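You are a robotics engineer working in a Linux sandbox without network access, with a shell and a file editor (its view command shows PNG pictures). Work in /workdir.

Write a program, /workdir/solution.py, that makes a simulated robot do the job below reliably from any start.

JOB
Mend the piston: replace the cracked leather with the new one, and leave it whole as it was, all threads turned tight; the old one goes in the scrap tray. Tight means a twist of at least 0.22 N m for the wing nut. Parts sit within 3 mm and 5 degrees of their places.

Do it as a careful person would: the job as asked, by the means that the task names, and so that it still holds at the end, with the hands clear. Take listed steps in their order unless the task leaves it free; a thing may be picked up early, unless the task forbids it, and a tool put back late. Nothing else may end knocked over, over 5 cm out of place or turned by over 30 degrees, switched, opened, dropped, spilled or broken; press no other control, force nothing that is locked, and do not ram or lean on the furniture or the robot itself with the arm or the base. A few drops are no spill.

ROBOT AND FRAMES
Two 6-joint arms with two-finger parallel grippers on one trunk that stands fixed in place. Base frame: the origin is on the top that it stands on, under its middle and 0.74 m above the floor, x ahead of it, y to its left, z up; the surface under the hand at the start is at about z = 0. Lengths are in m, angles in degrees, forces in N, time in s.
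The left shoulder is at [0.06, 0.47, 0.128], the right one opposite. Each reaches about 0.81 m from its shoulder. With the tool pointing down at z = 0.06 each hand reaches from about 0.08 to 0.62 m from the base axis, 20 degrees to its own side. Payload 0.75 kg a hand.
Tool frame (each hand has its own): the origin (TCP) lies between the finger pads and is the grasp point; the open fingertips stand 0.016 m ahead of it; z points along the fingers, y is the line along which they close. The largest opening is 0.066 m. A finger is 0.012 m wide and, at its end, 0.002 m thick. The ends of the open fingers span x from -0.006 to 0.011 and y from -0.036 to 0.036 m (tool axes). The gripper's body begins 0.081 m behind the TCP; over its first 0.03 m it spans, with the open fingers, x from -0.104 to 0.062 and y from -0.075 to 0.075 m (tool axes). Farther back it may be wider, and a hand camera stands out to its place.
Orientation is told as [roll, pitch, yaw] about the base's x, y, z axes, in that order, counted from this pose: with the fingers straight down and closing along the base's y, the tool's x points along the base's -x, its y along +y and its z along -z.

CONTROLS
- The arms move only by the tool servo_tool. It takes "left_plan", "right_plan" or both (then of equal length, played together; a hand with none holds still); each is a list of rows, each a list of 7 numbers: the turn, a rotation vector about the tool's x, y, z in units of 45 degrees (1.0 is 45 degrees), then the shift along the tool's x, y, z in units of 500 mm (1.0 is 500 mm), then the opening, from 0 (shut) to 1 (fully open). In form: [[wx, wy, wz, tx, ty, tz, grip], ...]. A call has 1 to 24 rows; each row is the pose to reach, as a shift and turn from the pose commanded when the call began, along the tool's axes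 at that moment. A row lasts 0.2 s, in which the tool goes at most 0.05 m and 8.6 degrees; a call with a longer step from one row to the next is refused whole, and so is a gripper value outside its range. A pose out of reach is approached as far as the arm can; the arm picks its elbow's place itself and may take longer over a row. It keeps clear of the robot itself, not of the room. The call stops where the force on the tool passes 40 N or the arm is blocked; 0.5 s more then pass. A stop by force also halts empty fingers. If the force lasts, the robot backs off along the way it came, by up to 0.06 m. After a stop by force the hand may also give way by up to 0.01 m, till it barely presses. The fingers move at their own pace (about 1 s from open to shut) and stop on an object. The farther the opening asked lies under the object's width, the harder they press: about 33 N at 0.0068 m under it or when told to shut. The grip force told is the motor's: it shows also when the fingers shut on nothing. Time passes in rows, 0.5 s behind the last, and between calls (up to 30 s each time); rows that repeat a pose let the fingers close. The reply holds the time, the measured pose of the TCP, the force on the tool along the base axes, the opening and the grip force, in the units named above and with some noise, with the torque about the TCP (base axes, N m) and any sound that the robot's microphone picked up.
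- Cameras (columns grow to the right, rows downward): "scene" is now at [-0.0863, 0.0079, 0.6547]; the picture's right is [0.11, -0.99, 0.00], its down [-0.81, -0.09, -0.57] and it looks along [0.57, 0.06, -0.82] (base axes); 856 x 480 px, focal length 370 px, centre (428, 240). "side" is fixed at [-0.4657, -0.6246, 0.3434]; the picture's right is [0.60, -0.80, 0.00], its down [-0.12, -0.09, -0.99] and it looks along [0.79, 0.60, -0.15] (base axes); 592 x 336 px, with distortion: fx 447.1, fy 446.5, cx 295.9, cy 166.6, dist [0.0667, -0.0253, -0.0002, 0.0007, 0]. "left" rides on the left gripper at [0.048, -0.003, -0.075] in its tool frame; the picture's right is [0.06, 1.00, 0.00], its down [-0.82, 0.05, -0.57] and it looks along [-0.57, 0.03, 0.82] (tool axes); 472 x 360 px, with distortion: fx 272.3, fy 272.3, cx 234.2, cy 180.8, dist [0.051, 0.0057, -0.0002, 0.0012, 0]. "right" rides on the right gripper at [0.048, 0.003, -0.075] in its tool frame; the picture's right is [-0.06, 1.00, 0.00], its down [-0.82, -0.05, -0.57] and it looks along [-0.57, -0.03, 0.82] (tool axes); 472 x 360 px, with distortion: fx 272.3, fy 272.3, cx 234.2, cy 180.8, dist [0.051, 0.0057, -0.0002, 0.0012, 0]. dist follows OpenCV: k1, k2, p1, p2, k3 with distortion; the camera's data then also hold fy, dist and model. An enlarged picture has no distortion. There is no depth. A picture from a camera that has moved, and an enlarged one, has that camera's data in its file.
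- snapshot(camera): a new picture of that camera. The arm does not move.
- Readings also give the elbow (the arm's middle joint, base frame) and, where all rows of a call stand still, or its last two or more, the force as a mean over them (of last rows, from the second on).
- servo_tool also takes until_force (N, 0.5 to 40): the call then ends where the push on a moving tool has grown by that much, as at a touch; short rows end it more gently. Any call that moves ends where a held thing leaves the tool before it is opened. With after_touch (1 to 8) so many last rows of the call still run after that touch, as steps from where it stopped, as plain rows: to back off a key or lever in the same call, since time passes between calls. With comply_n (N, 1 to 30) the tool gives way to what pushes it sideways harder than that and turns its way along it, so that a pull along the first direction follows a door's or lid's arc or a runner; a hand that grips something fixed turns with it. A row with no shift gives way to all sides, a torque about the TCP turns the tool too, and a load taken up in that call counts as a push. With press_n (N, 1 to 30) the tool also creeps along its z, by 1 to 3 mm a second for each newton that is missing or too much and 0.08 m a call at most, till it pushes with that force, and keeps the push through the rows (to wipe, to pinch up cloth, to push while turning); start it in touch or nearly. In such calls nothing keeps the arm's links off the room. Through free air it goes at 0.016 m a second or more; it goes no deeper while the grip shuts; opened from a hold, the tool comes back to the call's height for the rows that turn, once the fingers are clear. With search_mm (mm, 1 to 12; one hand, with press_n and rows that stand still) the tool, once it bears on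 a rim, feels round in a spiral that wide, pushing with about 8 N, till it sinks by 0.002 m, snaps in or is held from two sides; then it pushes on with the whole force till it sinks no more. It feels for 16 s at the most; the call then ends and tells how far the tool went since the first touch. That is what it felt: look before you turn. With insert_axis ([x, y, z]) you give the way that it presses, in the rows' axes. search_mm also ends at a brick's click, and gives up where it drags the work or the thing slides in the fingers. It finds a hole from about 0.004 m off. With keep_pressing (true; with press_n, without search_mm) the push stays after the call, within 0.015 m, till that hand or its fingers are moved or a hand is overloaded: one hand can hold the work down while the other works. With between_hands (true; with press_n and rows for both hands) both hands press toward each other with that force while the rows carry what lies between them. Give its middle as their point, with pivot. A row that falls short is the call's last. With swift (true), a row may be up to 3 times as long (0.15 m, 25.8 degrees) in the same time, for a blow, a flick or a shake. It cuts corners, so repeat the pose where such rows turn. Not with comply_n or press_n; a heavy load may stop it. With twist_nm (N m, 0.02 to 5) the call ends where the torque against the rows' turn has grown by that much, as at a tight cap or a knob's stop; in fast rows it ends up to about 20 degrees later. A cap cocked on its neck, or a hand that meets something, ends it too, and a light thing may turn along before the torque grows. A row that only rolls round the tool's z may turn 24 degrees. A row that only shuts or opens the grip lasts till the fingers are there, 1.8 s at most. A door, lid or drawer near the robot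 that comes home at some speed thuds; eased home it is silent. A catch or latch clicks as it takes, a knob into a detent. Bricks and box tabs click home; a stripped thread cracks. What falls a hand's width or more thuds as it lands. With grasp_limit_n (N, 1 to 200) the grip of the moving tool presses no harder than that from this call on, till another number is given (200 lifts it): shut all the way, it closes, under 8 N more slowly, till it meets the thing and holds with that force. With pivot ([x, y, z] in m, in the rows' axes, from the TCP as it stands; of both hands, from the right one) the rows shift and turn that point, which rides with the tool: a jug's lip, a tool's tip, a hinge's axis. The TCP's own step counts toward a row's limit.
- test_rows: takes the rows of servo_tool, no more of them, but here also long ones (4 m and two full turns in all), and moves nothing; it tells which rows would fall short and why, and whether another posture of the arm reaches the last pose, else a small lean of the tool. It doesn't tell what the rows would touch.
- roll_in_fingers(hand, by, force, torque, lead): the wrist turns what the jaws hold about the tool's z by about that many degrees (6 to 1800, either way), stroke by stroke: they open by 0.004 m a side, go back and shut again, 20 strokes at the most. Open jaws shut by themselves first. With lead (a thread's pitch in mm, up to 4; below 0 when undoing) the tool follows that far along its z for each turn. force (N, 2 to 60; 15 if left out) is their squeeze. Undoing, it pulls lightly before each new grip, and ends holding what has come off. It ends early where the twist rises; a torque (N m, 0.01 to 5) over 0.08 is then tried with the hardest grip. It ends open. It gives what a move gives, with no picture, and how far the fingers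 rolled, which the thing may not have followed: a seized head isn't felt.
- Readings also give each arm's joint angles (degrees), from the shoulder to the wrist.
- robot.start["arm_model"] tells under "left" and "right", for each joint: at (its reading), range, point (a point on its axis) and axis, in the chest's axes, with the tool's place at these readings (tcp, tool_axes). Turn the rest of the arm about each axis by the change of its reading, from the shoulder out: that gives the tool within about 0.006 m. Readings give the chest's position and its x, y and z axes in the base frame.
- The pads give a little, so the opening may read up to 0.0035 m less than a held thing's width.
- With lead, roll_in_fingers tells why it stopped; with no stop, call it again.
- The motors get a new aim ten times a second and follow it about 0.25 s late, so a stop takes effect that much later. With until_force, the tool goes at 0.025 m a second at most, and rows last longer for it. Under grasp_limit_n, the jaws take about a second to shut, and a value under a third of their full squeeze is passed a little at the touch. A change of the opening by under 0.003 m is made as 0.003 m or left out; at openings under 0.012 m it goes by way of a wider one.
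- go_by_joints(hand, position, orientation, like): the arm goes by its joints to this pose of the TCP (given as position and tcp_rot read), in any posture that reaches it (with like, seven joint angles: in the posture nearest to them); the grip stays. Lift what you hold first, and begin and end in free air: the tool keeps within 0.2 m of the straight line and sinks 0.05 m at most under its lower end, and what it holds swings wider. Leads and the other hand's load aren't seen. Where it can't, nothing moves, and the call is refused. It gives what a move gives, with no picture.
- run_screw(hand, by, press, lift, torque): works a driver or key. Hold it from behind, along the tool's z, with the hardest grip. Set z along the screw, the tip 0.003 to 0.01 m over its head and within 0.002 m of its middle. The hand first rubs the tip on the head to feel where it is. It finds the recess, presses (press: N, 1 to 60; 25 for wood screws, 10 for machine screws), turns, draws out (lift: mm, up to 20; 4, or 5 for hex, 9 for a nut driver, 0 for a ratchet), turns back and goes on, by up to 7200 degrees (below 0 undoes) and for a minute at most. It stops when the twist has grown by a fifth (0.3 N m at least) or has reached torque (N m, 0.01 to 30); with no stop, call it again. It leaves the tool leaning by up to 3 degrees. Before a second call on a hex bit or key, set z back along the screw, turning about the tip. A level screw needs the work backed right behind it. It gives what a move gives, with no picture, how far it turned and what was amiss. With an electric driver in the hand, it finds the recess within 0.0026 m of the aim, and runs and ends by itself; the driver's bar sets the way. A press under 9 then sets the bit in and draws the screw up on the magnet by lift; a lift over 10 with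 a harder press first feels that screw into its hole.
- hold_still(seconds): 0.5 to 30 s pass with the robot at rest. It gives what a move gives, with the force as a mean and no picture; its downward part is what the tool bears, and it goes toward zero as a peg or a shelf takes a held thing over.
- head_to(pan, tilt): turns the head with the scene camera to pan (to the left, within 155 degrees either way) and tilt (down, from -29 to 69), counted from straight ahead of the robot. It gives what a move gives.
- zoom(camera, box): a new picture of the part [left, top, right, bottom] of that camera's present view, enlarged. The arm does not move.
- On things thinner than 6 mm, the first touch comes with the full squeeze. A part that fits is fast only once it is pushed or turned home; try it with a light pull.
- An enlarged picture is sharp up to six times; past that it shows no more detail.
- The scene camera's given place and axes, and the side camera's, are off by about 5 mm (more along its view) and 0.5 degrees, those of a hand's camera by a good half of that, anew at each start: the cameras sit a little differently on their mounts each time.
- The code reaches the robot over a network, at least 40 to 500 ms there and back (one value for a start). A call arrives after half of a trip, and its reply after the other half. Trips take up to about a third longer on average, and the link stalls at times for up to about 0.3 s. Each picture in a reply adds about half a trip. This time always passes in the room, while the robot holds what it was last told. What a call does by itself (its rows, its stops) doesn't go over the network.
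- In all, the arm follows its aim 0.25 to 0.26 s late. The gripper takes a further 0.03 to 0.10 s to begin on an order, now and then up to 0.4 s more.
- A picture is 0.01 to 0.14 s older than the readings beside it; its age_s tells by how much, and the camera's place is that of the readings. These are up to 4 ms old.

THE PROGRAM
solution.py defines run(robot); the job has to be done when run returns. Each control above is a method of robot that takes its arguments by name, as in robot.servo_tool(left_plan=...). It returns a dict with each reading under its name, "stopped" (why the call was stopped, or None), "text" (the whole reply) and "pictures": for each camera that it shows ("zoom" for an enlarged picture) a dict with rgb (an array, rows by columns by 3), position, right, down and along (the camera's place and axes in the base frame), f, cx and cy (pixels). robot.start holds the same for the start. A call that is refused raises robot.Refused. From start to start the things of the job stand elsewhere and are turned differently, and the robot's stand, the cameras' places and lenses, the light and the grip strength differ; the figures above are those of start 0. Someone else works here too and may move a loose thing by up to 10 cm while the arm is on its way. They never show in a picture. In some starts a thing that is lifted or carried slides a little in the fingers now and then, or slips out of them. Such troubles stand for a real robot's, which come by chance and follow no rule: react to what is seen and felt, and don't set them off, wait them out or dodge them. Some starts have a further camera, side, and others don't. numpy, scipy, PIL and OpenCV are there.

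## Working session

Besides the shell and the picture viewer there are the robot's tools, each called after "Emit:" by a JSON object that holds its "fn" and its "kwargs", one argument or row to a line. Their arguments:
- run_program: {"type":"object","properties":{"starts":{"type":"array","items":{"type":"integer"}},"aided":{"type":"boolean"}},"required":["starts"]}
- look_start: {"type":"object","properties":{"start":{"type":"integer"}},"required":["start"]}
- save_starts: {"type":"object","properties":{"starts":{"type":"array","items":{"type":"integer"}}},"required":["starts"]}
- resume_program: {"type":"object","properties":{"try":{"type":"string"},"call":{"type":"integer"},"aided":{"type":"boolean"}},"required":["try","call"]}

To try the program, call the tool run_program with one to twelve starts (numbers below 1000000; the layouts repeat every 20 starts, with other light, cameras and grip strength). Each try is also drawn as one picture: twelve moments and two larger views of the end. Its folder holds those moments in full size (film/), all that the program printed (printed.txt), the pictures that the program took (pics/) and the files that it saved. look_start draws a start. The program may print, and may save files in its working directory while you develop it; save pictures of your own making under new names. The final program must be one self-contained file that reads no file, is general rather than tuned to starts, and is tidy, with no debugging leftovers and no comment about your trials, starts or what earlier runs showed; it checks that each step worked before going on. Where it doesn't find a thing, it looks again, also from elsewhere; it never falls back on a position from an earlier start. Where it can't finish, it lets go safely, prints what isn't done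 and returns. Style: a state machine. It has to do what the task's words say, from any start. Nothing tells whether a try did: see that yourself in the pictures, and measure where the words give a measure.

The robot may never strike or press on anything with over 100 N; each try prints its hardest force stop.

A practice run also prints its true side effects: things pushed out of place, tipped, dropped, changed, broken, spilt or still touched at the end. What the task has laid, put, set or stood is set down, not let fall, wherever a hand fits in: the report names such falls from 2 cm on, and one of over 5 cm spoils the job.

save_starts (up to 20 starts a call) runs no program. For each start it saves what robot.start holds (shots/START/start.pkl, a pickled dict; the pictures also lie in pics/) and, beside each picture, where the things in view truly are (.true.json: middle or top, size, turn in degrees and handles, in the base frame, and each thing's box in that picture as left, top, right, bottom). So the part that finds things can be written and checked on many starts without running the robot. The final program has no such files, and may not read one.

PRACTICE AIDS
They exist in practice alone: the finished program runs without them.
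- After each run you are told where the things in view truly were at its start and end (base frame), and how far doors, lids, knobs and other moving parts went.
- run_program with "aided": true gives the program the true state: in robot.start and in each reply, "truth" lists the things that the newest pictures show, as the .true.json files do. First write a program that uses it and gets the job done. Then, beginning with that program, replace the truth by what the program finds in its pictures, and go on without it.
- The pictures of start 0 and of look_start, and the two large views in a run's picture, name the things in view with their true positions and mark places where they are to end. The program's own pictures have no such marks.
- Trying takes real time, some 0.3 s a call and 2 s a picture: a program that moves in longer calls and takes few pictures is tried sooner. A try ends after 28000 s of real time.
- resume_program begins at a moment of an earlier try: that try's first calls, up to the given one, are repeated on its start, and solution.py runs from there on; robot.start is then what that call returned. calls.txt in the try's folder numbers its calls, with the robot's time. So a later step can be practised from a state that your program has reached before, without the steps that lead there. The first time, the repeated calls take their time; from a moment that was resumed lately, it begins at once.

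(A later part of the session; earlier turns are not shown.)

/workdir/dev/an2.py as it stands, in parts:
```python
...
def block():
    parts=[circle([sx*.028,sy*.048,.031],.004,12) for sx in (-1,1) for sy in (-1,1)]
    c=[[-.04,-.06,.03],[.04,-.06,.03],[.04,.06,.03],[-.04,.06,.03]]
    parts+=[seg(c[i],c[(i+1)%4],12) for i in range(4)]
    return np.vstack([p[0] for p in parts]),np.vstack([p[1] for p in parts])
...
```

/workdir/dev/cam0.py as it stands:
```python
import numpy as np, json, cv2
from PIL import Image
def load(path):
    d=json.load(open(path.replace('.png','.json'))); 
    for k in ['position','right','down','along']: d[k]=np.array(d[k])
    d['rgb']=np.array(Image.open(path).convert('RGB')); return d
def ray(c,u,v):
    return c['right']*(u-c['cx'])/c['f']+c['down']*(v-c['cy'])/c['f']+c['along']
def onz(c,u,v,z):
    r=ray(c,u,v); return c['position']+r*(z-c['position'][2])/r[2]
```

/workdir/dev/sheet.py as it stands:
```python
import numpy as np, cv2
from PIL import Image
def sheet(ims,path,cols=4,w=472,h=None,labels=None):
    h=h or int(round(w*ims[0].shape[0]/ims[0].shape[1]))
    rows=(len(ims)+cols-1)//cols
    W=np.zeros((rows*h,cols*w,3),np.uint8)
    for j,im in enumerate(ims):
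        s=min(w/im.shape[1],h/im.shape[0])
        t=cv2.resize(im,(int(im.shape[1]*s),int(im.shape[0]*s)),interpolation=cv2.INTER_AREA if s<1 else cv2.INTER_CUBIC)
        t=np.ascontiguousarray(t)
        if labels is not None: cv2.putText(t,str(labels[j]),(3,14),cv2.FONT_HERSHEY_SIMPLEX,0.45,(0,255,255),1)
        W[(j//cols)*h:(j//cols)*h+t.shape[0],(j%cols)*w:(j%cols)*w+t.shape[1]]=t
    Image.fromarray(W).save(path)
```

```bash
cd /workdir; cat > dev/p1_arm.py <<'EOF'
import cv2
import numpy as np
from scipy.optimize import least_squares
from scipy.spatial.transform import Rotation

MM = 0.001
DEG = np.pi / 180
UP = np.array([0.0, 0.0, 1.0])
DOWN = np.diag([-1.0, 1.0, -1.0])       # tool axes with the fingers straight down
JOINTS = [0, 1, 3, 4, 5, 6]             # the listed joints that move
OPEN = 0.066                            # widest opening
TIP = 0.016                             # the fingertips' lead on the TCP


class Trouble(Exception):
    """A step did not work; the state machine decides what follows."""


# ---------------------------------------------------------------- geometry

def turn(vector):
    return Rotation.from_rotvec(vector).as_matrix()


def turn_of(matrix):
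    return Rotation.from_matrix(matrix).as_rotvec()


def norm(vector):
    return float(np.linalg.norm(vector))


def wrap(angle, period=2 * np.pi):
    return (angle + period / 2) % period - period / 2


class Pose:
    """A rigid placement: position p and axes R (as columns)."""

    def __init__(self, p=(0, 0, 0), R=None):
        self.p = np.array(p, float)
        self.R = np.eye(3) if R is None else np.array(R, float)

    def __mul__(self, other):
        return Pose(self.p + self.R @ other.p, self.R @ other.R)

    def inverse(self):
        return Pose(-self.R.T @ self.p, self.R.T)

    def out(self, points):
        return np.asarray(points) @ self.R.T + self.p

    def into(self, points):
        return (np.asarray(points) - self.p) @ self.R

    def moved(self, shift=(0, 0, 0), rotation=(0, 0, 0)):
        return Pose(self.p + shift, turn(rotation) @ self.R)

    def at_height(self, z):
        return Pose([self.p[0], self.p[1], z], self.R)

    def towards(self, other, share):
        return self.moved(share * (other.p - self.p), share * turn_of(other.R @ self.R.T))

    def error_to(self, other):
        return np.r_[other.p - self.p, turn_of(other.R @ self.R.T)]

    @property
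    def yaw(self):
        return float(np.arctan2(-self.R[0, 1], self.R[1, 1]))

    @property
    def lean(self):
        return float(np.arccos(min(1.0, abs(self.R[2, 2]))))


def upright(p, yaw=0.0):
    return Pose(p, turn(yaw * UP))


def pointing_down(p, yaw=0.0):
    return Pose(p, turn(yaw * UP) @ DOWN)


# ---------------------------------------------------------------- arms

class Arm:
    """One arm, moved in bench coordinates.

    Two things stand between a command and the true fingertips. Friction leaves each
    joint short of its aim by up to `slack`; `play` tracks where in that band it is, and
    every path leads the joints by as much. The readings are off by `offset` (per joint)
    and `shift`, which are learnt from the hand camera's view of the piston block.
    """

    def __init__(self, robot, side):
        self.robot, self.side = robot, side
        model, chest = robot.start["arm_model"][side], np.array(robot.start["chest position"])
        self.zero = np.array(model["at"])[JOINTS] * DEG
        self.limits = np.array(model["range"])[JOINTS] * DEG
        self.points = np.array(model["point"])[JOINTS] + chest
        axes = np.array(model["axis"])[JOINTS]
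        self.axes = axes / np.linalg.norm(axes, axis=1)[:, None]
        self.home = Pose(model["tcp"] + chest, Rotation.from_matrix(np.transpose(model["tool_axes"])).as_matrix())
        self.shoulder = self.points[1]
        self.offset, self.shift = np.zeros(6), np.zeros(3)
        self.play, self.heading, self.slack_gain = np.zeros(6), np.zeros(6), np.ones(6)
        self.mount = self.home.inverse() * camera_pose(robot.start["pictures"][side])
        self.lens = np.zeros(3)
        self.grip = 1.0
        self.read(robot.start)

    def read(self, reply):
        self.reply = reply
        self.q = np.array(reply[self.side + "_joint angles"])[JOINTS] * DEG
        self.rounding = np.array(reply[self.side + "_position"]) - self.forward(self.q)[0].p
        self.gap = reply[self.side + "_finger_gap"]
        self.force = np.array(reply[self.side + "_wrist_force"])
        self.torque = np.array(reply[self.side + "_ft_torque"])

    # kinematics

    def forward(self, q):
        """The tool's pose and Jacobian at these joint angles."""
        link, axes, points = Pose(), [], []
        for axis, point, R in zip(self.axes, self.points, turn(self.axes * (q - self.zero)[:, None])):
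            axes.append(link.R @ axis)
            points.append(link.out(point))
            link = link * Pose(point - R @ point, R)
        tool = link * self.home
        return tool, np.vstack([np.cross(axes, tool.p - np.array(points)).T, np.transpose(axes)])

    def true_at(self, q):
        tool, jacobian = self.forward(q + self.offset)
        return Pose(tool.p + self.shift + self.rounding, tool.R), jacobian

    @property
    def pose(self):
        return self.true_at(self.q)[0]

    def solve(self, goal, q):
        """Joint angles near q that put the tool at the goal, or None."""
        q = q.copy()
        for _ in range(60):
            tool, jacobian = self.true_at(q)
            error = tool.error_to(goal)
            if np.abs(error).max() < 1e-5:
                return q if np.all((q > self.limits[:, 0] + DEG) & (q < self.limits[:, 1] - DEG)) else None
            step = np.linalg.solve(jacobian.T @ jacobian + 1e-6 * np.eye(6), jacobian.T @ error)
            q += step * min(1.0, 0.4 / np.abs(step).max())
            q[2] = max(q[2], 16 * DEG, 16 * DEG - self.offset[2])
        return None

    def posture(self, goal):
        """The usual elbow-up joint angles for the goal, or None if it is out of reach."""
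        way = goal.p - self.shoulder
        bearing = np.arctan2(way[1], way[0])
        guess = np.array([bearing * self.axes[0, 2], 0.3, 1.3, 0.0, 1.5, 0.0])
        guess[5] = wrap(goal.yaw - bearing) * np.sign(self.forward(guess)[1][5, 5])
        return self.solve(goal, guess)

    def correct(self, error):
        """Takes in a seen error of the tool's pose (shift, turn) with the least change to the model."""
        goal = self.pose.moved(error[:3], error[3:])
        spread = np.diag(np.r_[np.full(6, 1.5 * DEG), np.full(3, 10 * MM)] ** 2)
        for _ in range(3):
            tool, jacobian = self.true_at(self.q)
            effect = np.hstack([jacobian, np.eye(6)[:, :3]])
            change = spread @ effect.T @ np.linalg.solve(effect @ spread @ effect.T, tool.error_to(goal))
            self.offset += change[:6]
            self.shift += change[6:]

    # motion

    def slack(self, q):
        reach = norm((self.forward(q)[0].p - self.shoulder)[:2])
        return np.array([0.13, max(0.6, 2.15 * reach), 0.42, 0.2, 0.22, 0.15]) * DEG * self.slack_gain

    def servo(self, rows, **options):
        plan = [[float(value) for value in row] for row in rows]
        self.read(self.robot.servo_tool(**{self.side + "_plan": plan}, **options))
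        return self.reply["stopped"]

    def send(self, aims, **options):
        """Commands the joint angles one after the other, a row each."""
        start = self.forward(self.q + self.play)[0]
        poses = [start]
        for aim in aims:
            last, goal = poses[-1], self.forward(aim)[0]
            error = last.error_to(goal)
            count = int(max(norm(error[:3]) / 0.048, norm(error[3:]) / (8.3 * DEG))) + 1
            poses += [last.towards(goal, (i + 1) / count) for i in range(count)]
        stopped = None
        for first in range(0, len(poses) - 1, 24):
            steps = [poses[first].inverse() * pose for pose in poses[first + 1:first + 25]]
            stopped = self.servo([[*turn_of(s.R) / (45 * DEG), *s.p / 0.5, self.grip] for s in steps], **options)
            if stopped:
                break
        self.play = np.zeros(6) if stopped else aims[-1] - self.q
        return stopped

    def follow(self, path, free=True, **options):
        """Leads the joints along the path by their slack, then slackens them again."""
        before, at, heading, aims = self.q.copy(), self.q.copy(), np.zeros(6), []
        for q in path:
            moving = np.abs(q - at) > 0.03 * DEG
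            heading = np.where(moving, np.sign(q - at), heading)
            at = np.where(moving, q, at)
            aims.append(q + heading * self.slack(q))
        stopped = self.send(aims + [aims[-1], path[-1]], **options)
        if stopped:
            return stopped
        slack, short = self.slack(self.q), self.play * heading
        slid = (heading != 0) & (np.abs(self.q - before) > 0.15 * DEG)
        if free:
            reversed_ = slid & (heading * self.heading < 0) & (np.abs(self.q - before) < 10 * DEG)
            self.slack_gain = np.clip(self.slack_gain * (1 + 0.15 * reversed_ * np.clip(short / slack, -1, 1)), 0.6, 1.6)
            self.play = np.where(slid, 0.0, np.clip(self.play, -slack, slack) * (heading == 0))
        self.heading = np.where(slid, heading, self.heading)
        return None

    def move(self, *goals, step=0.03, **options):
        """Goes in straight lines through the goals."""
        pose, q, path = self.pose, self.q, []
        for goal in goals:
            error = pose.error_to(goal)
            count = int(max(norm(error[:3]) / step, norm(error[3:]) / (7.5 * DEG))) + 1
            shares = [(i + 1) / count for i in range(count)]
            if goal is goals[-1]:
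                shares.insert(-1, 1 - 0.25 / count)
            for share in shares:
                q = self.solve(pose.towards(goal, share), q)
                if q is None:
                    raise Trouble(f"the {self.side} hand cannot reach {np.round(goal.p, 3)}")
                path.append(q)
            pose = goal
        return self.follow(path, **options)

    def settle(self, goal, across=0.6 * MM, along=1.0 * MM, tries=6):
        """Repeats a short move until the tool is at the goal."""
        for _ in range(tries):
            error = self.pose.error_to(goal)
            if norm(error[:2]) < across and abs(error[2]) < along and norm(error[3:]) < 0.8 * DEG:
                return True
            self.move(goal)
        return False

    def jaws(self, opening, **options):
        self.grip = float(np.clip(opening / OPEN, 0, 1))
        before = self.q
        self.servo([[0, 0, 0, 0, 0, 0, self.grip]], **options)
        self.play = self.play + before - self.q


def camera_pose(picture):
    axes = np.transpose([picture["right"], picture["down"], picture["along"]])
    return Pose(picture["position"], Rotation.from_matrix(axes).as_matrix())
EOF
cat > solution.py <<'EOF'
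import sys; sys.path.insert(0,'/workdir/dev')
from p1_arm import *
np.set_printoptions(precision=2,suppress=True,linewidth=200)
def run(robot):
    L=Arm(robot,'left'); rng=np.random.default_rng(0)
    P=np.array([t['centre'] for t in robot.start['truth'] if t['name']=='wing nut'][0]); P[2]=0
    c=P+[-0.05,0.05,0.17]
    L.move(pointing_down(c+[0,0,.05]))
    for scale in (20,20,20,20,20,5,5,5,5,5,2,2,2,2,2):
        g=pointing_down(c+rng.uniform(-1,1,3)*scale*MM); s=''
        for i in range(4):
            L.move(g); e=L.pose.error_to(g); s+=' | %4.1f %4.1f %4.1f'%tuple(e[:3]*1e3)
        print(scale,s,norm(e[3:]/DEG).__round__(2),L.force)
    print(L.slack_gain)
EOF
```

```text
(no output)
```

Emit:
{"fn": "run_program", "kwargs": {
  "starts": [0,5],
  "aided": true
}}

```text
start 0: the program ran to its end; ended at 90 s after 61 calls; force stops 0; side effects: none; picture: runs/006_start0/film.png
truly, at the start (base frame, m): new leather middle [0.258, 0.278, 0.009], turned 70.0 degrees; brass spreader middle [0.27, 0.05, 0.079], turned -90.0 degrees; iron valve weight middle [0.27, 0.05, 0.099], turned -90.0 degrees; wing nut middle [0.27, 0.05, 0.12], turned -90.0 degrees; cracked leather middle [0.27, 0.05, 0.071], turned -90.0 degrees; scrap tray top [0.255, -0.112, 0.004], turned -103.0 degrees; piston leaflet middle [0.566, -0.022, 0.133], turned -99.0 degrees; scrap tray middle [0.255, -0.112, 0.013], turned -103.0 degrees
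truly, at the end (base frame, m): new leather middle [0.258, 0.278, 0.009], turned 70.0 degrees; brass spreader middle [0.27, 0.05, 0.079], turned -90.0 degrees; iron valve weight middle [0.27, 0.05, 0.099], turned -90.0 degrees; wing nut middle [0.27, 0.05, 0.12], turned -90.0 degrees; cracked leather middle [0.27, 0.05, 0.071], turned -90.0 degrees; scrap tray top [0.255, -0.112, 0.004], turned -103.0 degrees; scrap tray middle [0.255, -0.112, 0.013], turned -103.0 degrees; piston leaflet middle [0.566, -0.022, 0.133], turned -99.0 degrees
20  |  1.2  1.5 -0.3 | -0.2  0.2  1.5 |  0.6 -0.0  0.6 | -1.3 -1.1  0.1 0.2 [-0.1  1.5 -2.3]
20  | -0.2  0.5 -0.2 |  1.1 -0.1  1.2 |  0.1 -0.9 -1.0 | -0.9  0.1 -1.0 0.18 [ 0.8 -2.4  0.4]
20  |  1.1  0.1 -0.2 |  0.5 -0.1  0.4 | -0.2  0.5  0.2 |  0.2 -0.2 -0.2 0.19 [-0.3  3.5 -1.9]
20  |  0.5  1.9 -2.0 | -1.2 -1.8  1.3 | -0.8  1.0 -0.5 |  0.8 -0.5  0.3 0.37 [-0.7  1.2 -0.6]
20  | -0.5 -0.5  0.9 |  0.2  0.5 -0.4 | -0.1  0.0  1.8 |  0.4 -0.7 -0.9 0.19 [-0.9  0.7 -0.9]
5  | -1.5  1.7  0.2 | -0.1 -0.3 -0.6 |  1.1  0.4 -0.4 |  0.6  0.3  0.0 0.14 [ 1.6 -6.7  2.3]
5  | -0.0 -1.2  0.7 | -0.6  0.6 -0.6 | -0.0 -1.1  0.4 |  0.4 -0.9 -0.6 0.2 [-1.9  3.5 -2.3]
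5  | -1.1  1.7  1.8 | -0.1 -0.6 -0.7 |  1.1 -0.6 -0.9 |  0.6 -0.1 -0.5 0.19 [-1.7  4.2 -3.6]
5  | -0.2  0.0  0.6 | -0.7  0.9  0.2 | -0.3  0.1 -0.0 |  0.6  0.6  0.7 0.19 [ 0.3 -3.6  0.8]
5  |  0.4 -0.1 -0.1 |  0.4 -0.6 -0.4 | -0.1  0.4 -0.5 | -0.8  1.1 -0.6 0.23 [ 0.9 -3.   1.5]
2  | -1.4 -0.3 -0.3 |  1.1  0.2 -0.3 | -0.0 -0.3 -0.5 |  0.1 -0.3 -0.4 0.06 [ 0.6 -0.7 -0.8]
2  |  0.2 -0.2  0.1 |  0.2 -0.2  0.1 | -0.2 -0.2  1.7 | -0.5  0.8 -0.1 0.34 [ 2.4 -5.2  2.2]
2  | -0.5 -0.0  1.4 |  0.0  0.5 -0.5 |  0.5 -0.3  0.1 | -0.9 -0.8 -0.1 0.46 [ 0.8 -0.1 -2.3]
2  |  0.7  0.5 -2.6 |  0.7 -0.3 -0.1 |  0.1  0.9  0.3 |  0.1  1.0  0.2 0.23 [ 3.  -2.8  3. ]
2  |  0.9 -0.6  1.9 | -0.8 -0.1  1.6 | -0.8 -0.0 -0.1 | -0.3 -0.4 -0.0 0.1 [ 0.4  0.6 -2.7]
[0.6  0.99 0.78 0.6  0.6  0.6 ]

start 5: the program ran to its end; ended at 87 s after 61 calls; force stops 0; side effects: none; picture: runs/006_start5/film.png
truly, at the start (base frame, m): new leather middle [0.407, 0.064, 0.009], turned 50.0 degrees; brass spreader middle [0.32, 0.0, 0.079], turned -90.0 degrees; iron valve weight middle [0.32, 0.0, 0.099], turned -90.0 degrees; wing nut middle [0.32, 0.0, 0.12], turned -90.0 degrees; cracked leather middle [0.32, 0.0, 0.071], turned -90.0 degrees; scrap tray top [0.417, -0.264, 0.004], turned -79.0 degrees; scrap tray middle [0.417, -0.264, 0.013], turned -79.0 degrees; piston leaflet middle [0.628, 0.121, 0.133], turned -100.0 degrees
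truly, at the end (base frame, m): new leather middle [0.407, 0.064, 0.009], turned 50.0 degrees; brass spreader middle [0.32, 0.0, 0.079], turned -90.0 degrees; iron valve weight middle [0.32, 0.0, 0.099], turned -90.0 degrees; wing nut middle [0.32, 0.0, 0.12], turned -90.0 degrees; cracked leather middle [0.32, 0.0, 0.071], turned -90.0 degrees; scrap tray top [0.417, -0.264, 0.004], turned -79.0 degrees; scrap tray middle [0.417, -0.264, 0.013], turned -79.0 degrees; piston leaflet middle [0.628, 0.121, 0.133], turned -100.0 degrees
20  |  0.3 -0.9 -1.8 |  0.6 -0.3 -3.0 | -0.8  0.3  3.1 |  0.8  0.2 -0.4 0.18 [-0.2  0.5 -0.7]
20  | -0.1 -0.4  0.6 |  0.8 -0.4  0.4 | -0.1  1.0 -1.4 |  0.3 -0.5  0.4 0.41 [ 1.6 -4.3  1.3]
20  |  1.5 -0.4 -0.5 | -0.5  0.6  0.3 | -0.8  0.6  0.8 |  0.9 -0.7 -0.3 0.18 [-3.3  5.4 -4.9]
20  | -0.6  0.3 -1.6 | -0.8 -0.1  3.0 |  0.0 -0.1 -0.7 | -0.1  0.0 -0.5 0.2 [ 0.8 -0.6 -1.8]
20  | -0.1 -0.9 -0.6 |  0.6  0.8  0.8 | -0.2  0.7  0.6 | -0.2 -1.4  0.1 0.23 [-2.2  3.8 -3.5]
5  | -0.0  0.8 -0.4 |  0.2 -0.3 -0.4 |  1.0 -0.9 -0.4 | -0.6  1.0  0.1 0.1 [ 1.1 -2.8  1.6]
5  |  0.7 -0.2 -0.1 |  0.1 -0.5 -0.4 | -0.3  0.6 -0.4 | -0.1 -0.5 -0.6 0.1 [-0.8  1.  -0.1]
5  | -0.6  0.8  1.1 | -0.5 -0.4  2.3 |  0.1 -1.5  0.8 |  0.4  1.1 -0.5 0.37 [ 3.  -8.   1.8]
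5  |  1.1 -1.3 -2.0 | -0.9  0.3  1.5 |  0.2  0.2 -1.2 | -0.2 -0.4  0.1 0.25 [ 0.  -0.4 -1.3]
5  |  0.1  0.3  2.3 |  0.6 -0.4 -2.0 |  0.1 -0.0 -0.4 | -0.3  0.1  0.1 0.19 [ 0.9 -0.1  0.9]
2  | -1.5  0.2  0.3 |  0.3 -0.0  0.2 |  0.5  1.3 -0.2 |  0.4 -1.0  1.0 0.38 [-0.2 -2.3 -0.5]
2  |  0.1  1.0 -0.4 | -0.6 -1.1  0.6 | -0.4  0.2  0.7 | -0.1  0.1 -0.1 0.17 [-1.3  3.3 -3.1]
2  | -0.5  0.6  0.9 |  0.1 -0.5 -1.0 |  0.6 -0.5  0.5 | -0.3  0.9  0.1 0.37 [ 0.8 -0.8 -0.2]
2  |  0.7 -0.5  0.3 | -0.1  0.5 -0.9 |  0.8 -0.0 -0.5 | -1.1  0.4 -0.5 0.23 [ 0.   1.  -2.6]
2  |  0.3 -0.0  0.5 | -0.4  0.2  0.5 |  0.2 -0.6 -0.5 |  0.4 -0.4 -1.0 0.11 [-1.9  4.4 -4.5]
[1.1  1.09 0.6  0.6  0.6  0.6 ]
```

```bash
cd /workdir; sed -i 's/return np.array(\[0.13, max(0.6, 2.15 \* reach), 0.42, 0.2, 0.22, 0.15\])/return np.array([0.07, max(0.6, 2.15 * reach), 0.3, 0.1, 0.12, 0.08])/' dev/p1_arm.py
cat > dev/p2_shapes.py <<'EOF'
from p1_arm import *


# ---------------------------------------------------------------- shapes

def circle(centre, radius, count):
    """Points along a level circle, each with the edge's direction."""
    angle = (np.arange(count) + 0.5) * 2 * np.pi / count
    cos, sin, zero = np.cos(angle), np.sin(angle), np.zeros(count)
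    return np.hstack([centre + radius * np.c_[cos, sin, zero], np.c_[-sin, cos, zero]])


def segment(a, b, spacing=1.5):
    """Points along a straight edge, each with the edge's direction."""
    a, b = np.array(a, float), np.array(b, float)
    count = max(1, round(norm(b - a) / spacing))
    return np.hstack([a + (np.arange(count)[:, None] + 0.5) / count * (b - a), np.tile((b - a) / norm(b - a), (count, 1))])


class Ring:
    """An upright tube or cylinder, in millimetres; `faint` names circles that make no clear edge."""

    def __init__(self, inner, outer, low, high, faint=(), spacing=2.0):
        self.inner, self.outer, self.low, self.high, self.spacing = inner, outer, low, high, spacing
        named = {"inner low": (inner, low), "inner high": (inner, high), "outer low": (outer, low), "outer high": (outer, high)}
        self.circles = [circle([0, 0, z], r, max(16, round(2 * np.pi * r / spacing)))
                        for name, (r, z) in named.items() if r > 0 and name not in faint]

    def edges(self, eye):
        bearing, half = np.arctan2(eye[1], eye[0]), np.arccos(min(1.0, self.outer / max(norm(eye[:2]), 1e-6)))
        feet = [self.outer * np.array([np.cos(bearing + s * half), np.sin(bearing + s * half)]) for s in (-1, 1)]
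        return self.circles + [segment([*foot, self.low], [*foot, self.high], self.spacing) for foot in feet]

    def holds(self, p):
        r = np.hypot(p[..., 0], p[..., 1])
        return (r > self.inner + 0.1 * np.sign(self.inner)) & (r < self.outer - 0.1) & (p[..., 2] > self.low + 0.1) & (p[..., 2] < self.high - 0.1)


class Slab:
    """A convex solid between two matching rings of corners, in millimetres."""

    def __init__(self, face, back, drawn=None, spacing=1.5):
        face, back = np.array(face, float), np.array(back, float)
        count = len(face)
        corners = np.vstack([face, back])
        sides = [(i, (i + 1) % count, count + i) for i in range(count)] + [(0, 1, 2), (count, count + 1, count + 2)]
        normals = np.array([np.cross(corners[b] - corners[a], corners[c] - corners[a]) for a, b, c in sides])
        anchors = corners[[side[0] for side in sides]]
        normals *= (np.sign(np.sum((anchors - corners.mean(0)) * normals, 1)) / np.linalg.norm(normals, axis=1))[:, None]
        self.normals, self.depths = normals, np.sum(anchors * normals, 1)
        if drawn is None:
            drawn = [(s + i, s + (i + 1) % count) for s in (0, count) for i in range(count)] + [(i, count + i) for i in range(count)]
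        self.lines = [segment(corners[a], corners[b], spacing) for a, b in drawn]

    def edges(self, eye):
        return self.lines

    def holds(self, p):
        return np.all(p @ self.normals.T < self.depths - 0.1, axis=-1)


class Shape:
    """A thing made of solids, and of marks drawn on them. Its methods work in metres."""

    def __init__(self, solids, marks=()):
        self.solids, self.marks = solids, list(marks)

    def hides(self, points, eye):
        way = eye - points
        way /= np.linalg.norm(way, axis=1)[:, None]
        along = np.r_[np.arange(0.4, 12, 0.5), np.arange(12, 170, 1.2)]
        probes = points[:, None] / MM + along[:, None] * way[:, None]
        before_eye = along < np.linalg.norm(eye - points, axis=1)[:, None] / MM
        hidden = np.zeros(len(points), bool)
        for solid in self.solids:
            hidden |= (solid.holds(probes) & before_eye).any(1)
        return hidden

    def outline(self, pose, eye, others=()):
        """The edges that show from the eye, in the shape's frame: rows of point and direction."""
        own_eye = pose.into(eye)
        edges = np.vstack([edge for solid in self.solids for edge in solid.edges(own_eye / MM)] + self.marks)
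        edges[:, :3] *= MM
        edges = edges[~self.hides(edges[:, :3], own_eye)]
        for shape, at in others:
            edges = edges[~shape.hides(at.into(pose.out(edges[:, :3])), at.into(eye))]
        return edges


def placed(edges, pose):
    return np.hstack([pose.out(edges[:, :3]), edges[:, 3:] @ pose.R.T])


# ---------------------------------------------------------------- pictures

class View:
    """An undistorted picture with its camera's pose, and the matching of edges in it."""

    def __init__(self, picture, pose):
        self.rgb, self.f, self.pose = picture["rgb"], picture["f"], pose
        self.centre = np.array([picture["cx"], picture["cy"]]) - 0.5
        self.size = np.array(self.rgb.shape[1::-1])
        self.tensors = {}

    def pixels(self, points):
        local = self.pose.into(points)
        return local[..., :2] / local[..., 2:] * self.f + self.centre

    def on_level(self, pixels, z):
        pixels = np.asarray(pixels, float)
        rays = np.concatenate([(pixels - self.centre) / self.f, np.ones_like(pixels[..., :1])], -1) @ self.pose.R.T
        return self.pose.p + rays * ((z - self.pose.p[2]) / rays[..., 2:])

    def shows(self, pixels, margin=3):
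        return np.all((pixels > margin) & (pixels < self.size - 1 - margin), axis=-1)

    def drawn(self, edges):
        """Where edges lie in the picture, and their normals there."""
        pixels = self.pixels(edges[..., :3])
        along = self.pixels(edges[..., :3] + 1e-4 * edges[..., 3:]) - pixels
        along /= np.linalg.norm(along, axis=-1, keepdims=True) + 1e-12
        return pixels, along[..., ::-1] * [-1, 1]

    def tensor(self, blur):
        """Per pixel: the gradient's strength squared, and its direction as a doubled angle."""
        if blur not in self.tensors:
            image = cv2.GaussianBlur(np.log(self.rgb.astype(np.float32) + 20), (0, 0), blur)
            gx, gy = (cv2.Sobel(image, cv2.CV_32F, *order) * (blur / 8) for order in ((1, 0), (0, 1)))
            self.tensors[blur] = np.dstack([(gx * gx + gy * gy).sum(2), (gx * gx - gy * gy).sum(2), (2 * gx * gy).sum(2)])
        return self.tensors[blur]

    def agreement(self, edges, span, blur=2.0):
        """How well the picture bears out the edges, for each shift of up to `span` pixels."""
        pixels, normals = self.drawn(edges)
        tensor = self.tensor(blur)
        field = np.pad(tensor[..., 1:] / (tensor[..., :1] + 0.03 ** 2), ((2 * span,) * 2, (2 * span,) * 2, (0, 0)))
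        cos, sin = np.ascontiguousarray(field[..., 0]), np.ascontiguousarray(field[..., 1])
        total = np.zeros((2 * span + 1,) * 2, np.float32)
        near = self.shows(pixels, -span + 1)
        for (u, v), (a, b) in zip(np.round(pixels[near]).astype(int) + span, normals[near].astype(np.float32)):
            window = np.s_[v:v + 2 * span + 1, u:u + 2 * span + 1]
            total += cos[window] * (a * a - b * b) + sin[window] * (2 * a * b)
        return total / max(len(edges), 1)

    def best_shift(self, edges, span, blur=2.0):
        total = self.agreement(edges, span, blur)
        v, u = np.unravel_index(total.argmax(), total.shape)
        return float(total[v, u]), np.array([u, v]) - span

    def nearest_edges(self, pixels, normals, span):
        """For each pixel, the distance along its normal to the likeliest edge, and whether there is one."""
        steps = np.arange(-span - 0.5, span + 0.51, 0.5)
        probes = (pixels[:, None] + steps[:, None] * normals[:, None]).astype(np.float32)
        power, cos, sin = np.moveaxis(cv2.remap(self.tensor(1.0), probes[..., 0], probes[..., 1], cv2.INTER_LINEAR), -1, 0)
        a, b = normals[:, :1], normals[:, 1:]
        across = 0.5 * (power + cos * (a * a - b * b) + sin * 2 * a * b)
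        height = np.sqrt(np.maximum(across, 0))
        left, middle, right = height[:, :-2], height[:, 1:-1], height[:, 2:]
        peak = (middle >= left) & (middle > right) & (middle > 0.018) & (across > 0.85 * power)[:, 1:-1]
        merit = peak * np.minimum(middle, 0.12) ** 0.5 * np.exp(-(steps[1:-1] / span) ** 2)
        rows, best = np.arange(len(pixels)), merit.argmax(1)
        bend = np.minimum(left - 2 * middle + right, -1e-9)[rows, best]
        distance = steps[best + 1] + 0.25 * np.clip((left - right)[rows, best] / bend, -1, 1)
        return distance, (merit.max(1) > 0) & self.shows(pixels)

    def fit(self, edges_at, start, spread, spans=(6, 4, 3, 2, 2), lead=0.0):
        """Fits the parameters of `edges_at` to the picture; they are expected within `spread` of zero.

        `lead` shifts the first search in the picture. Gives the parameters and, for each
        edge point in view, whether the picture bears it out.
        """
        x, spread = np.array(start, float), np.array(spread, float)
        for span in spans:
            pixels, normals = self.drawn(edges_at(x))
            distance, found = self.nearest_edges(pixels + lead, normals, span)
            target = pixels + lead + distance[:, None] * normals
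            lead = 0.0
            for _ in range(4):
                pixels = self.pixels(edges_at(x)[:, :3])
                miss = np.sum((target - pixels) * normals, 1)
                slopes = np.transpose([np.sum((self.pixels(edges_at(x + 0.01 * d)[:, :3]) - pixels) * normals, 1) / 0.01
                                       for d in np.diag(spread)])
                scale = max(span / 4, 1.5 * np.median(np.abs(miss[found])) if found.any() else 0)
                weighted = slopes.T * (found / (1 + (miss / scale) ** 2) / 2.0 ** 2)
                x += spread * np.linalg.solve(weighted @ slopes + np.eye(len(x)), weighted @ miss - x / spread)
        pixels, normals = self.drawn(edges_at(x))
        distance, found = self.nearest_edges(pixels, normals, 2)
        return x, (found & (np.abs(distance) < 1.5))[self.shows(pixels)]
EOF
cat > dev/dbg.py <<'EOF'
from p2_shapes import *
from sheet import sheet
import pickle
np.set_printoptions(precision=2,suppress=True,linewidth=200)
def overlay(view,edges,scale=1,col=(0,255,0),im=None):
    if im is None: im=cv2.resize(view.rgb,None,fx=scale,fy=scale,interpolation=cv2.INTER_CUBIC)
    for u in view.pixels(edges[:,:3]):
        u=(u+.5)*scale-.5
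        if np.abs(u).max()<5000: cv2.circle(im,tuple(int(x) for x in np.round(u)),1 if scale>1 else 0,col,-1)
    return im
EOF
cat > dev/an4.py <<'EOF'
from dbg import *
from cam0 import load
import json
def fing(gap,g):
    s,a,b,c,w=g; out=[]
    for sg in (-1,1):
        y=gap/2; L=14
        n0=[w,sg*y,16]; f0=[-w,sg*y,16]; o0=[w,sg*(y+2),16]
        f1=[-w-a*L,sg*(y+s*L),16-L]; o1=[w+b*L,sg*(y+2+c*L),16-L]
        out+=[segment(n0,f0,.5),segment(f0,f1,L/20)[:20],segment(o0,o1,L/20)[:20]]
        out[-3]=out[-3][:22]
    e=np.vstack(out); e[:,:3]*=MM; return e
views=[]
for st in (0,5):
    log,shots,P,am=pickle.load(open(f'runs/004_start{st}/log.pkl','rb'))
    home=Pose(np.array(am['left']['tcp'])+[0,0,.1281],Rotation.from_matrix(np.transpose(am['left']['tool_axes'])).as_matrix())
    m=home.inverse()*camera_pose(shots[0][2]); print(m.p*1e3,m.R.T.round(4).tolist())
    for s in shots[:4]: views.append((st//5,s[1]*1e3,View(s[2],m)))
g=np.array([0.05,0.0,0.3,0.2,6.]); ims=[]
for k,gap,v in views:
    print(gap,v.f); ims.append(overlay(v,fing(gap,g)))
sheet(ims,'pics/a.png',cols=4,w=400)
EOF
python3 dev/an4.py
```

```text
[ 47.58  -2.01 -74.76] [[0.06, 0.9982, -0.0015], [-0.8168, 0.0482, -0.5749], [-0.5738, 0.0357, 0.8182]]
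[ 46.9   -3.06 -74.69] [[0.059, 0.9983, -0.0002], [-0.8163, 0.0481, -0.5756], [-0.5746, 0.0341, 0.8177]]
65.9 1625.5
65.9 1629.3
65.9 541.3
25.9 807.1
66.0 1625.5
66.0 1629.3
66.0 541.3
26.0 807.1
```

View /workdir/pics/a.png

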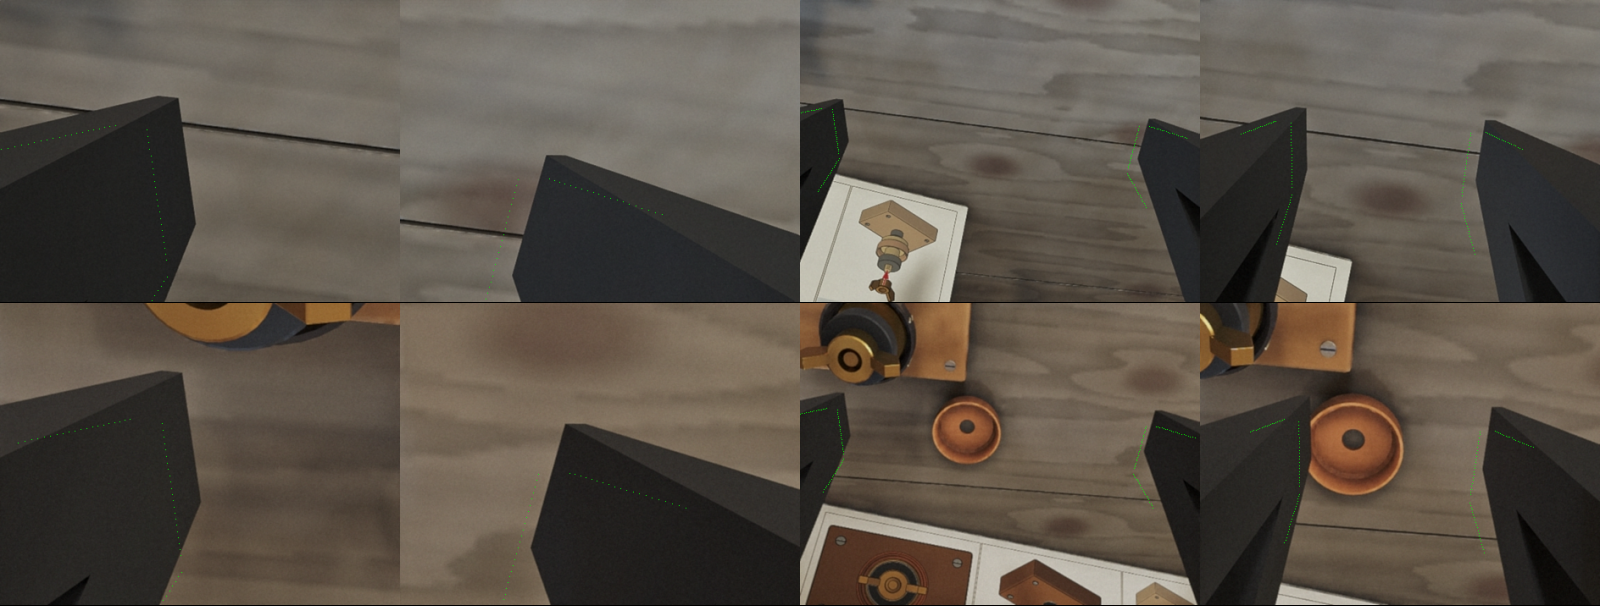

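```bash
cd /workdir; cat >> dev/an4.py <<'EOF'
# corners picked in the sheet, as a first guess
pts={0:[(179,98),(160,96),(195,224)],1:[(147,155),(163,156),(113,275)],4:[(182,70),(163,68),(200,199)],5:[(166,121),(182,121),(131,243)]}
def f(x):
    o=[]
    for i,p in pts.items():
        k,gap,v=views[i]; sg=-1 if i%2==0 else 1
        X=np.array([[x[6],sg*gap/2,16],[x[6],sg*(gap/2+x[7]),16],[-x[6],sg*gap/2,16]])*MM-x[3*k:3*k+3]*MM
        o.append((v.pixels(X)-np.array(p)*472/400).ravel())
    return np.concatenate(o)
r=least_squares(f,np.r_[np.zeros(6),6,2]); print(r.x,r.fun)
x=np.r_[r.x[:6],g,0]
for span in (14,10,6,4,3,2):
    obs=[]
    def E(x,k,gap):
        e=fing(gap+x[11]*(66-gap)/40,x[6:11]); e[:,:3]-=x[3*k:3*k+3]*MM; return e
    for k,gap,v in views:
        u,n=v.drawn(E(x,k,gap)); d,ok=v.nearest_edges(u,n,span); obs.append((u+n*d[:,None],n,ok))
    ff=lambda x:np.concatenate([((v.pixels(E(x,k,gap)[:,:3])-q)*n).sum(1)[ok] for (k,gap,v),(q,n,ok) in zip(views,obs)]+[[x[6]-0.05]])
    r=least_squares(ff,x,loss='cauchy',f_scale=span/4); x=r.x; print(x,np.median(np.abs(r.fun)),len(r.fun))
sheet([overlay(v,E(x,k,gap)) for k,gap,v in views],'pics/a.png',cols=4,w=400)
EOF
python3 dev/an4.py | tail -9
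```

```text
65.9 1625.5
65.9 1629.3
65.9 541.3
25.9 807.1
66.0 1625.5
66.0 1629.3
66.0 541.3
26.0 807.1
[-2.44 -2.05 -1.38 -4.12 -1.49 -1.35  4.98  1.26] [-0.88  3.65  0.35  4.84 -0.17  3.12 -0.36 -4.05  0.98 -4.11  0.09 -3.74  0.2  -1.04  1.14  0.11 -1.24 -1.03 -0.6  -0.35  1.05  0.8  -0.65  1.58]Traceback (most recent call last):
  File "/workdir/dev/an4.py", line 41, in <module>
    r=least_squares(ff,x,loss='cauchy',f_scale=span/4); x=r.x; print(x,np.median(np.abs(r.fun)),len(r.fun))
    return func(*args, **kwargs)
    result = trf(vector_fun.fun, vector_fun.jac, x0, f0, J0, lb, ub, ftol, xtol,
                 gtol, max_nfev, x_scale, loss_function, tr_solver,
                 tr_options.copy(), verbose, callback=callback_wrapped)
    return trf_no_bounds(
        fun, jac, x0, f0, J0, ftol, xtol, gtol, max_nfev, x_scale,
        loss_function, tr_solver, tr_options, verbose, callback=callback)
    f_new = fun(x_new)
    self._update_fun()
    ~~~~~~~~~~~~~~~~^^
    self.f = self.fun_wrapped(xp_copy(self.x))
             ~~~~~~~~~~~~~~~~^^^^^^^^^^^^^^^^^
    return np.atleast_1d(self.fun(x))
                         ~~~~~~~~^^^
    return self.f(x, *self.args, **self.kwargs)
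           ~~~~~~^^^^^^^^^^^^^^^^^^^^^^^^^^^^^^
  File "/workdir/dev/an4.py", line 40, in <lambda>
    ff=lambda x:np.concatenate([((v.pixels(E(x,k,gap)[:,:3])-q)*n).sum(1)[ok] for (k,gap,v),(q,n,ok) in zip(views,obs)]+[[x[6]-0.05]])
                                  ~~~~~~~~~~~~~~~~~~~~~~~~~~^~
ValueError: operands could not be broadcast together with shapes (118,2) (124,2) 
```

View /workdir/pics/a.png

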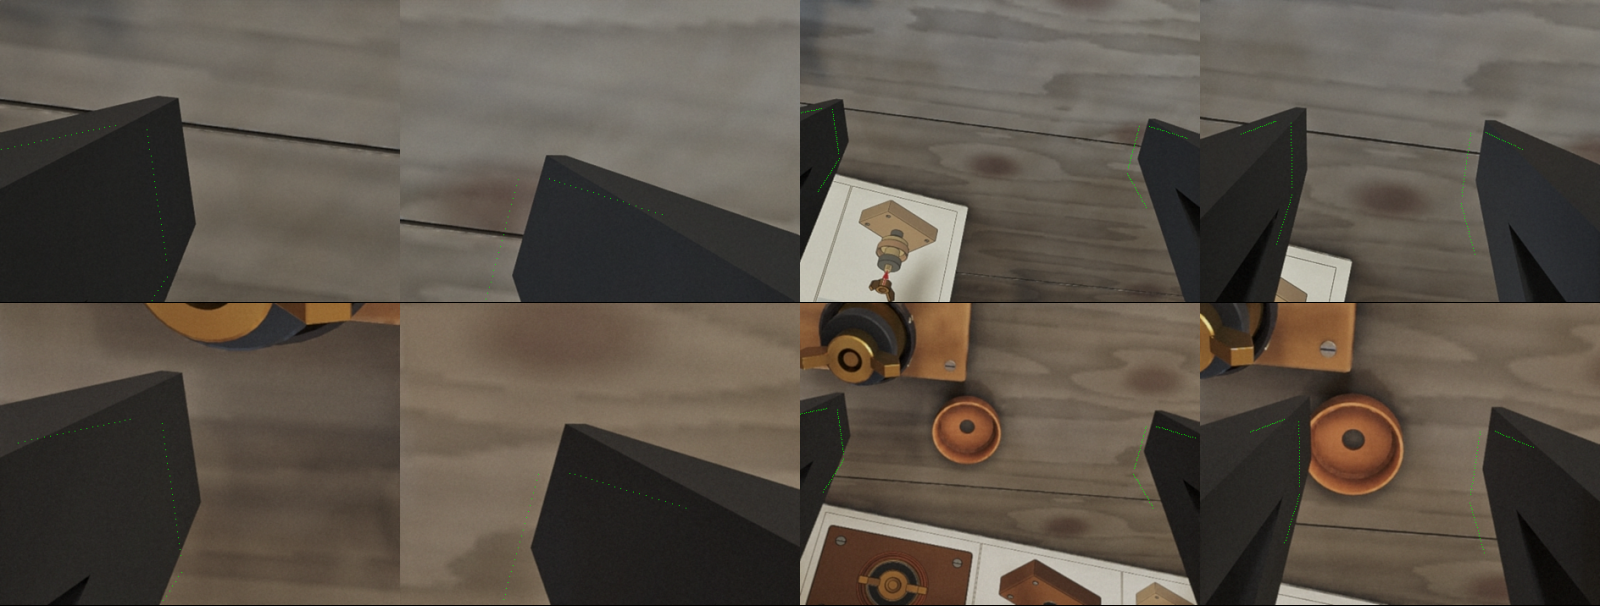

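```bash
cd /workdir; python3 - <<'EOF'
s=open('dev/an4.py').read()
s=s.replace("segment(n0,f0,.5)","segment(n0,f0,2*w/20)").replace("        out[-3]=out[-3][:22]\n","").replace("x=np.r_[r.x[:6],g,0]","g[4]=5; x=np.r_[r.x[:6],g,0]").replace("y+2+c*L","y+1.3+c*L").replace("sg*(y+2)","sg*(y+1.3)")
open('dev/an4.py','w').write(s)
EOF
python3 dev/an4.py | tail -3
cat > dev/an5.py <<'EOF'
from dbg import *
def undist(p):
    K=np.array([[p['f'],0,p['cx']-.5],[0,p.get('fy',p['f']),p['cy']-.5],[0,0,1]]); q=dict(p); q['rgb']=cv2.undistort(p['rgb'],K,np.array(p['dist'])); return q
def fing(gap,g):
    s,a,b,c,w=g; out=[]
    for sg in (-1,1):
        y=gap/2; L=14
        n0=[w,sg*y,16]; f0=[-w,sg*y,16]; o0=[w,sg*(y+1.3),16]
        f1=[-w-a*L,sg*(y+s*L),16-L]; o1=[w+b*L,sg*(y+1.3+c*L),16-L]
        out+=[segment(n0,f0,2*w/20),segment(f0,f1,L/20)[:20],segment(o0,o1,L/20)[:20]]
    e=np.vstack(out); e[:,:3]*=MM; return e
import sys
g=np.array(eval(sys.argv[1])); res={'left':[],'right':[]}
class Rb: pass
for i in range(20):
    rb=Rb(); rb.start=pickle.load(open(f'shots/{i}/start.pkl','rb'))
    for side in res:
        A=Arm(rb,side); v=View(undist(rb.start['pictures'][side]),A.mount); e=fing(A.gap*1e3,g); h=len(e)//2
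        s=[v.best_shift(e[:h],16,1.0),v.best_shift(e[h:],16,1.0)]
        lead=np.vstack([np.tile(s[0][1],(h,1)),np.tile(s[1][1],(h,1))])
        x,ok=v.fit(lambda x:e-np.r_[x,0,0,0],np.zeros(3),[0.01]*3,(3,2,2),lead)
        res[side].append(np.r_[A.mount.p*1e3,x*1e3,(A.mount.p+x)*1e3,ok.mean()])
for side,r in res.items():
    r=np.array(r); print(side); print(r[:8]); r=r[r[:,-1]>.7]; print(len(r),r.mean(0),r.std(0))
EOF
python3 dev/an5.py "$(python3 dev/an4.py | tail -1 | python3 -c "
import sys,re
v=re.findall(r'-?\d+\.?\d*',sys.stdin.read()); print([float(x) for x in v[6:11]])")"
```

```text
[-2.23 -2.04 -1.39 -4.1  -1.52 -1.44  0.1   0.37  0.17  0.55  5.05 -0.07] 0.3352859071453828 609
[-2.21 -2.05 -1.4  -4.1  -1.52 -1.44  0.1   0.37  0.16  0.56  5.06 -0.07] 0.3289144297294321 611
[-2.17 -2.07 -1.42 -4.09 -1.52 -1.44  0.1   0.36  0.17  0.54  5.07 -0.06] 0.2783878949228235 574
left
[[ 47.58  -2.11 -74.76  -2.5   -1.88  -1.05  45.08  -3.99 -75.81   0.96]
 [ 48.26  -2.12 -74.9   -2.41  -0.48   0.79  45.85  -2.6  -74.11   0.96]
 [ 47.44  -3.4  -74.88  -6.8   -0.73   2.68  40.64  -4.12 -72.2    0.98]
 [ 46.98  -2.62 -74.48  -4.71   3.42   3.17  42.27   0.8  -71.32   0.83]
 [ 46.6   -2.84 -74.93  -0.28  -0.22  -0.73  46.32  -3.05 -75.66   0.98]
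 [ 47.    -2.86 -74.68  -4.22  -1.76  -1.    42.78  -4.62 -75.69   0.98]
 [ 47.    -2.24 -74.57  -3.65  -1.87   2.54  43.34  -4.11 -72.03   0.93]
 [ 47.89  -2.57 -74.87  -7.26   0.85   0.72  40.63  -1.71 -74.16   0.64]]
19 [ 47.53  -2.68 -74.81  -3.04  -0.74  -0.13  44.49  -3.42 -74.93   0.95] [0.56 0.57 0.2  1.92 2.14 2.56 1.87 1.92 2.56 0.04]
right
[[ 47.13   2.71 -75.57  -1.65  -1.12  -2.66  45.48   1.59 -78.23   0.92]
 [ 47.26   2.99 -75.59  -4.36   1.18   3.11  42.91   4.17 -72.48   0.97]
 [ 47.6    3.12 -75.73  -0.27  -1.7    2.98  47.33   1.41 -72.75   0.98]
 [ 47.6    2.74 -75.58  -1.62   0.56   4.04  45.99   3.3  -71.54   0.93]
 [ 47.4    2.62 -75.78  -3.43  -1.2    2.47  43.96   1.42 -73.32   0.94]
 [ 47.84   2.76 -75.69  -4.39   0.94   2.42  43.45   3.7  -73.27   0.97]
 [ 47.86   2.52 -75.69  -1.87   2.53   1.23  45.99   5.05 -74.46   0.93]
 [ 47.36   2.9  -75.65  -1.71  -1.01  -0.26  45.65   1.88 -75.92   0.93]]
20 [ 47.49   2.89 -75.71  -2.88  -0.63   0.65  44.61   2.26 -75.06   0.93] [0.24 0.2  0.13 2.05 1.49 2.7  1.99 1.46 2.69 0.06]
```

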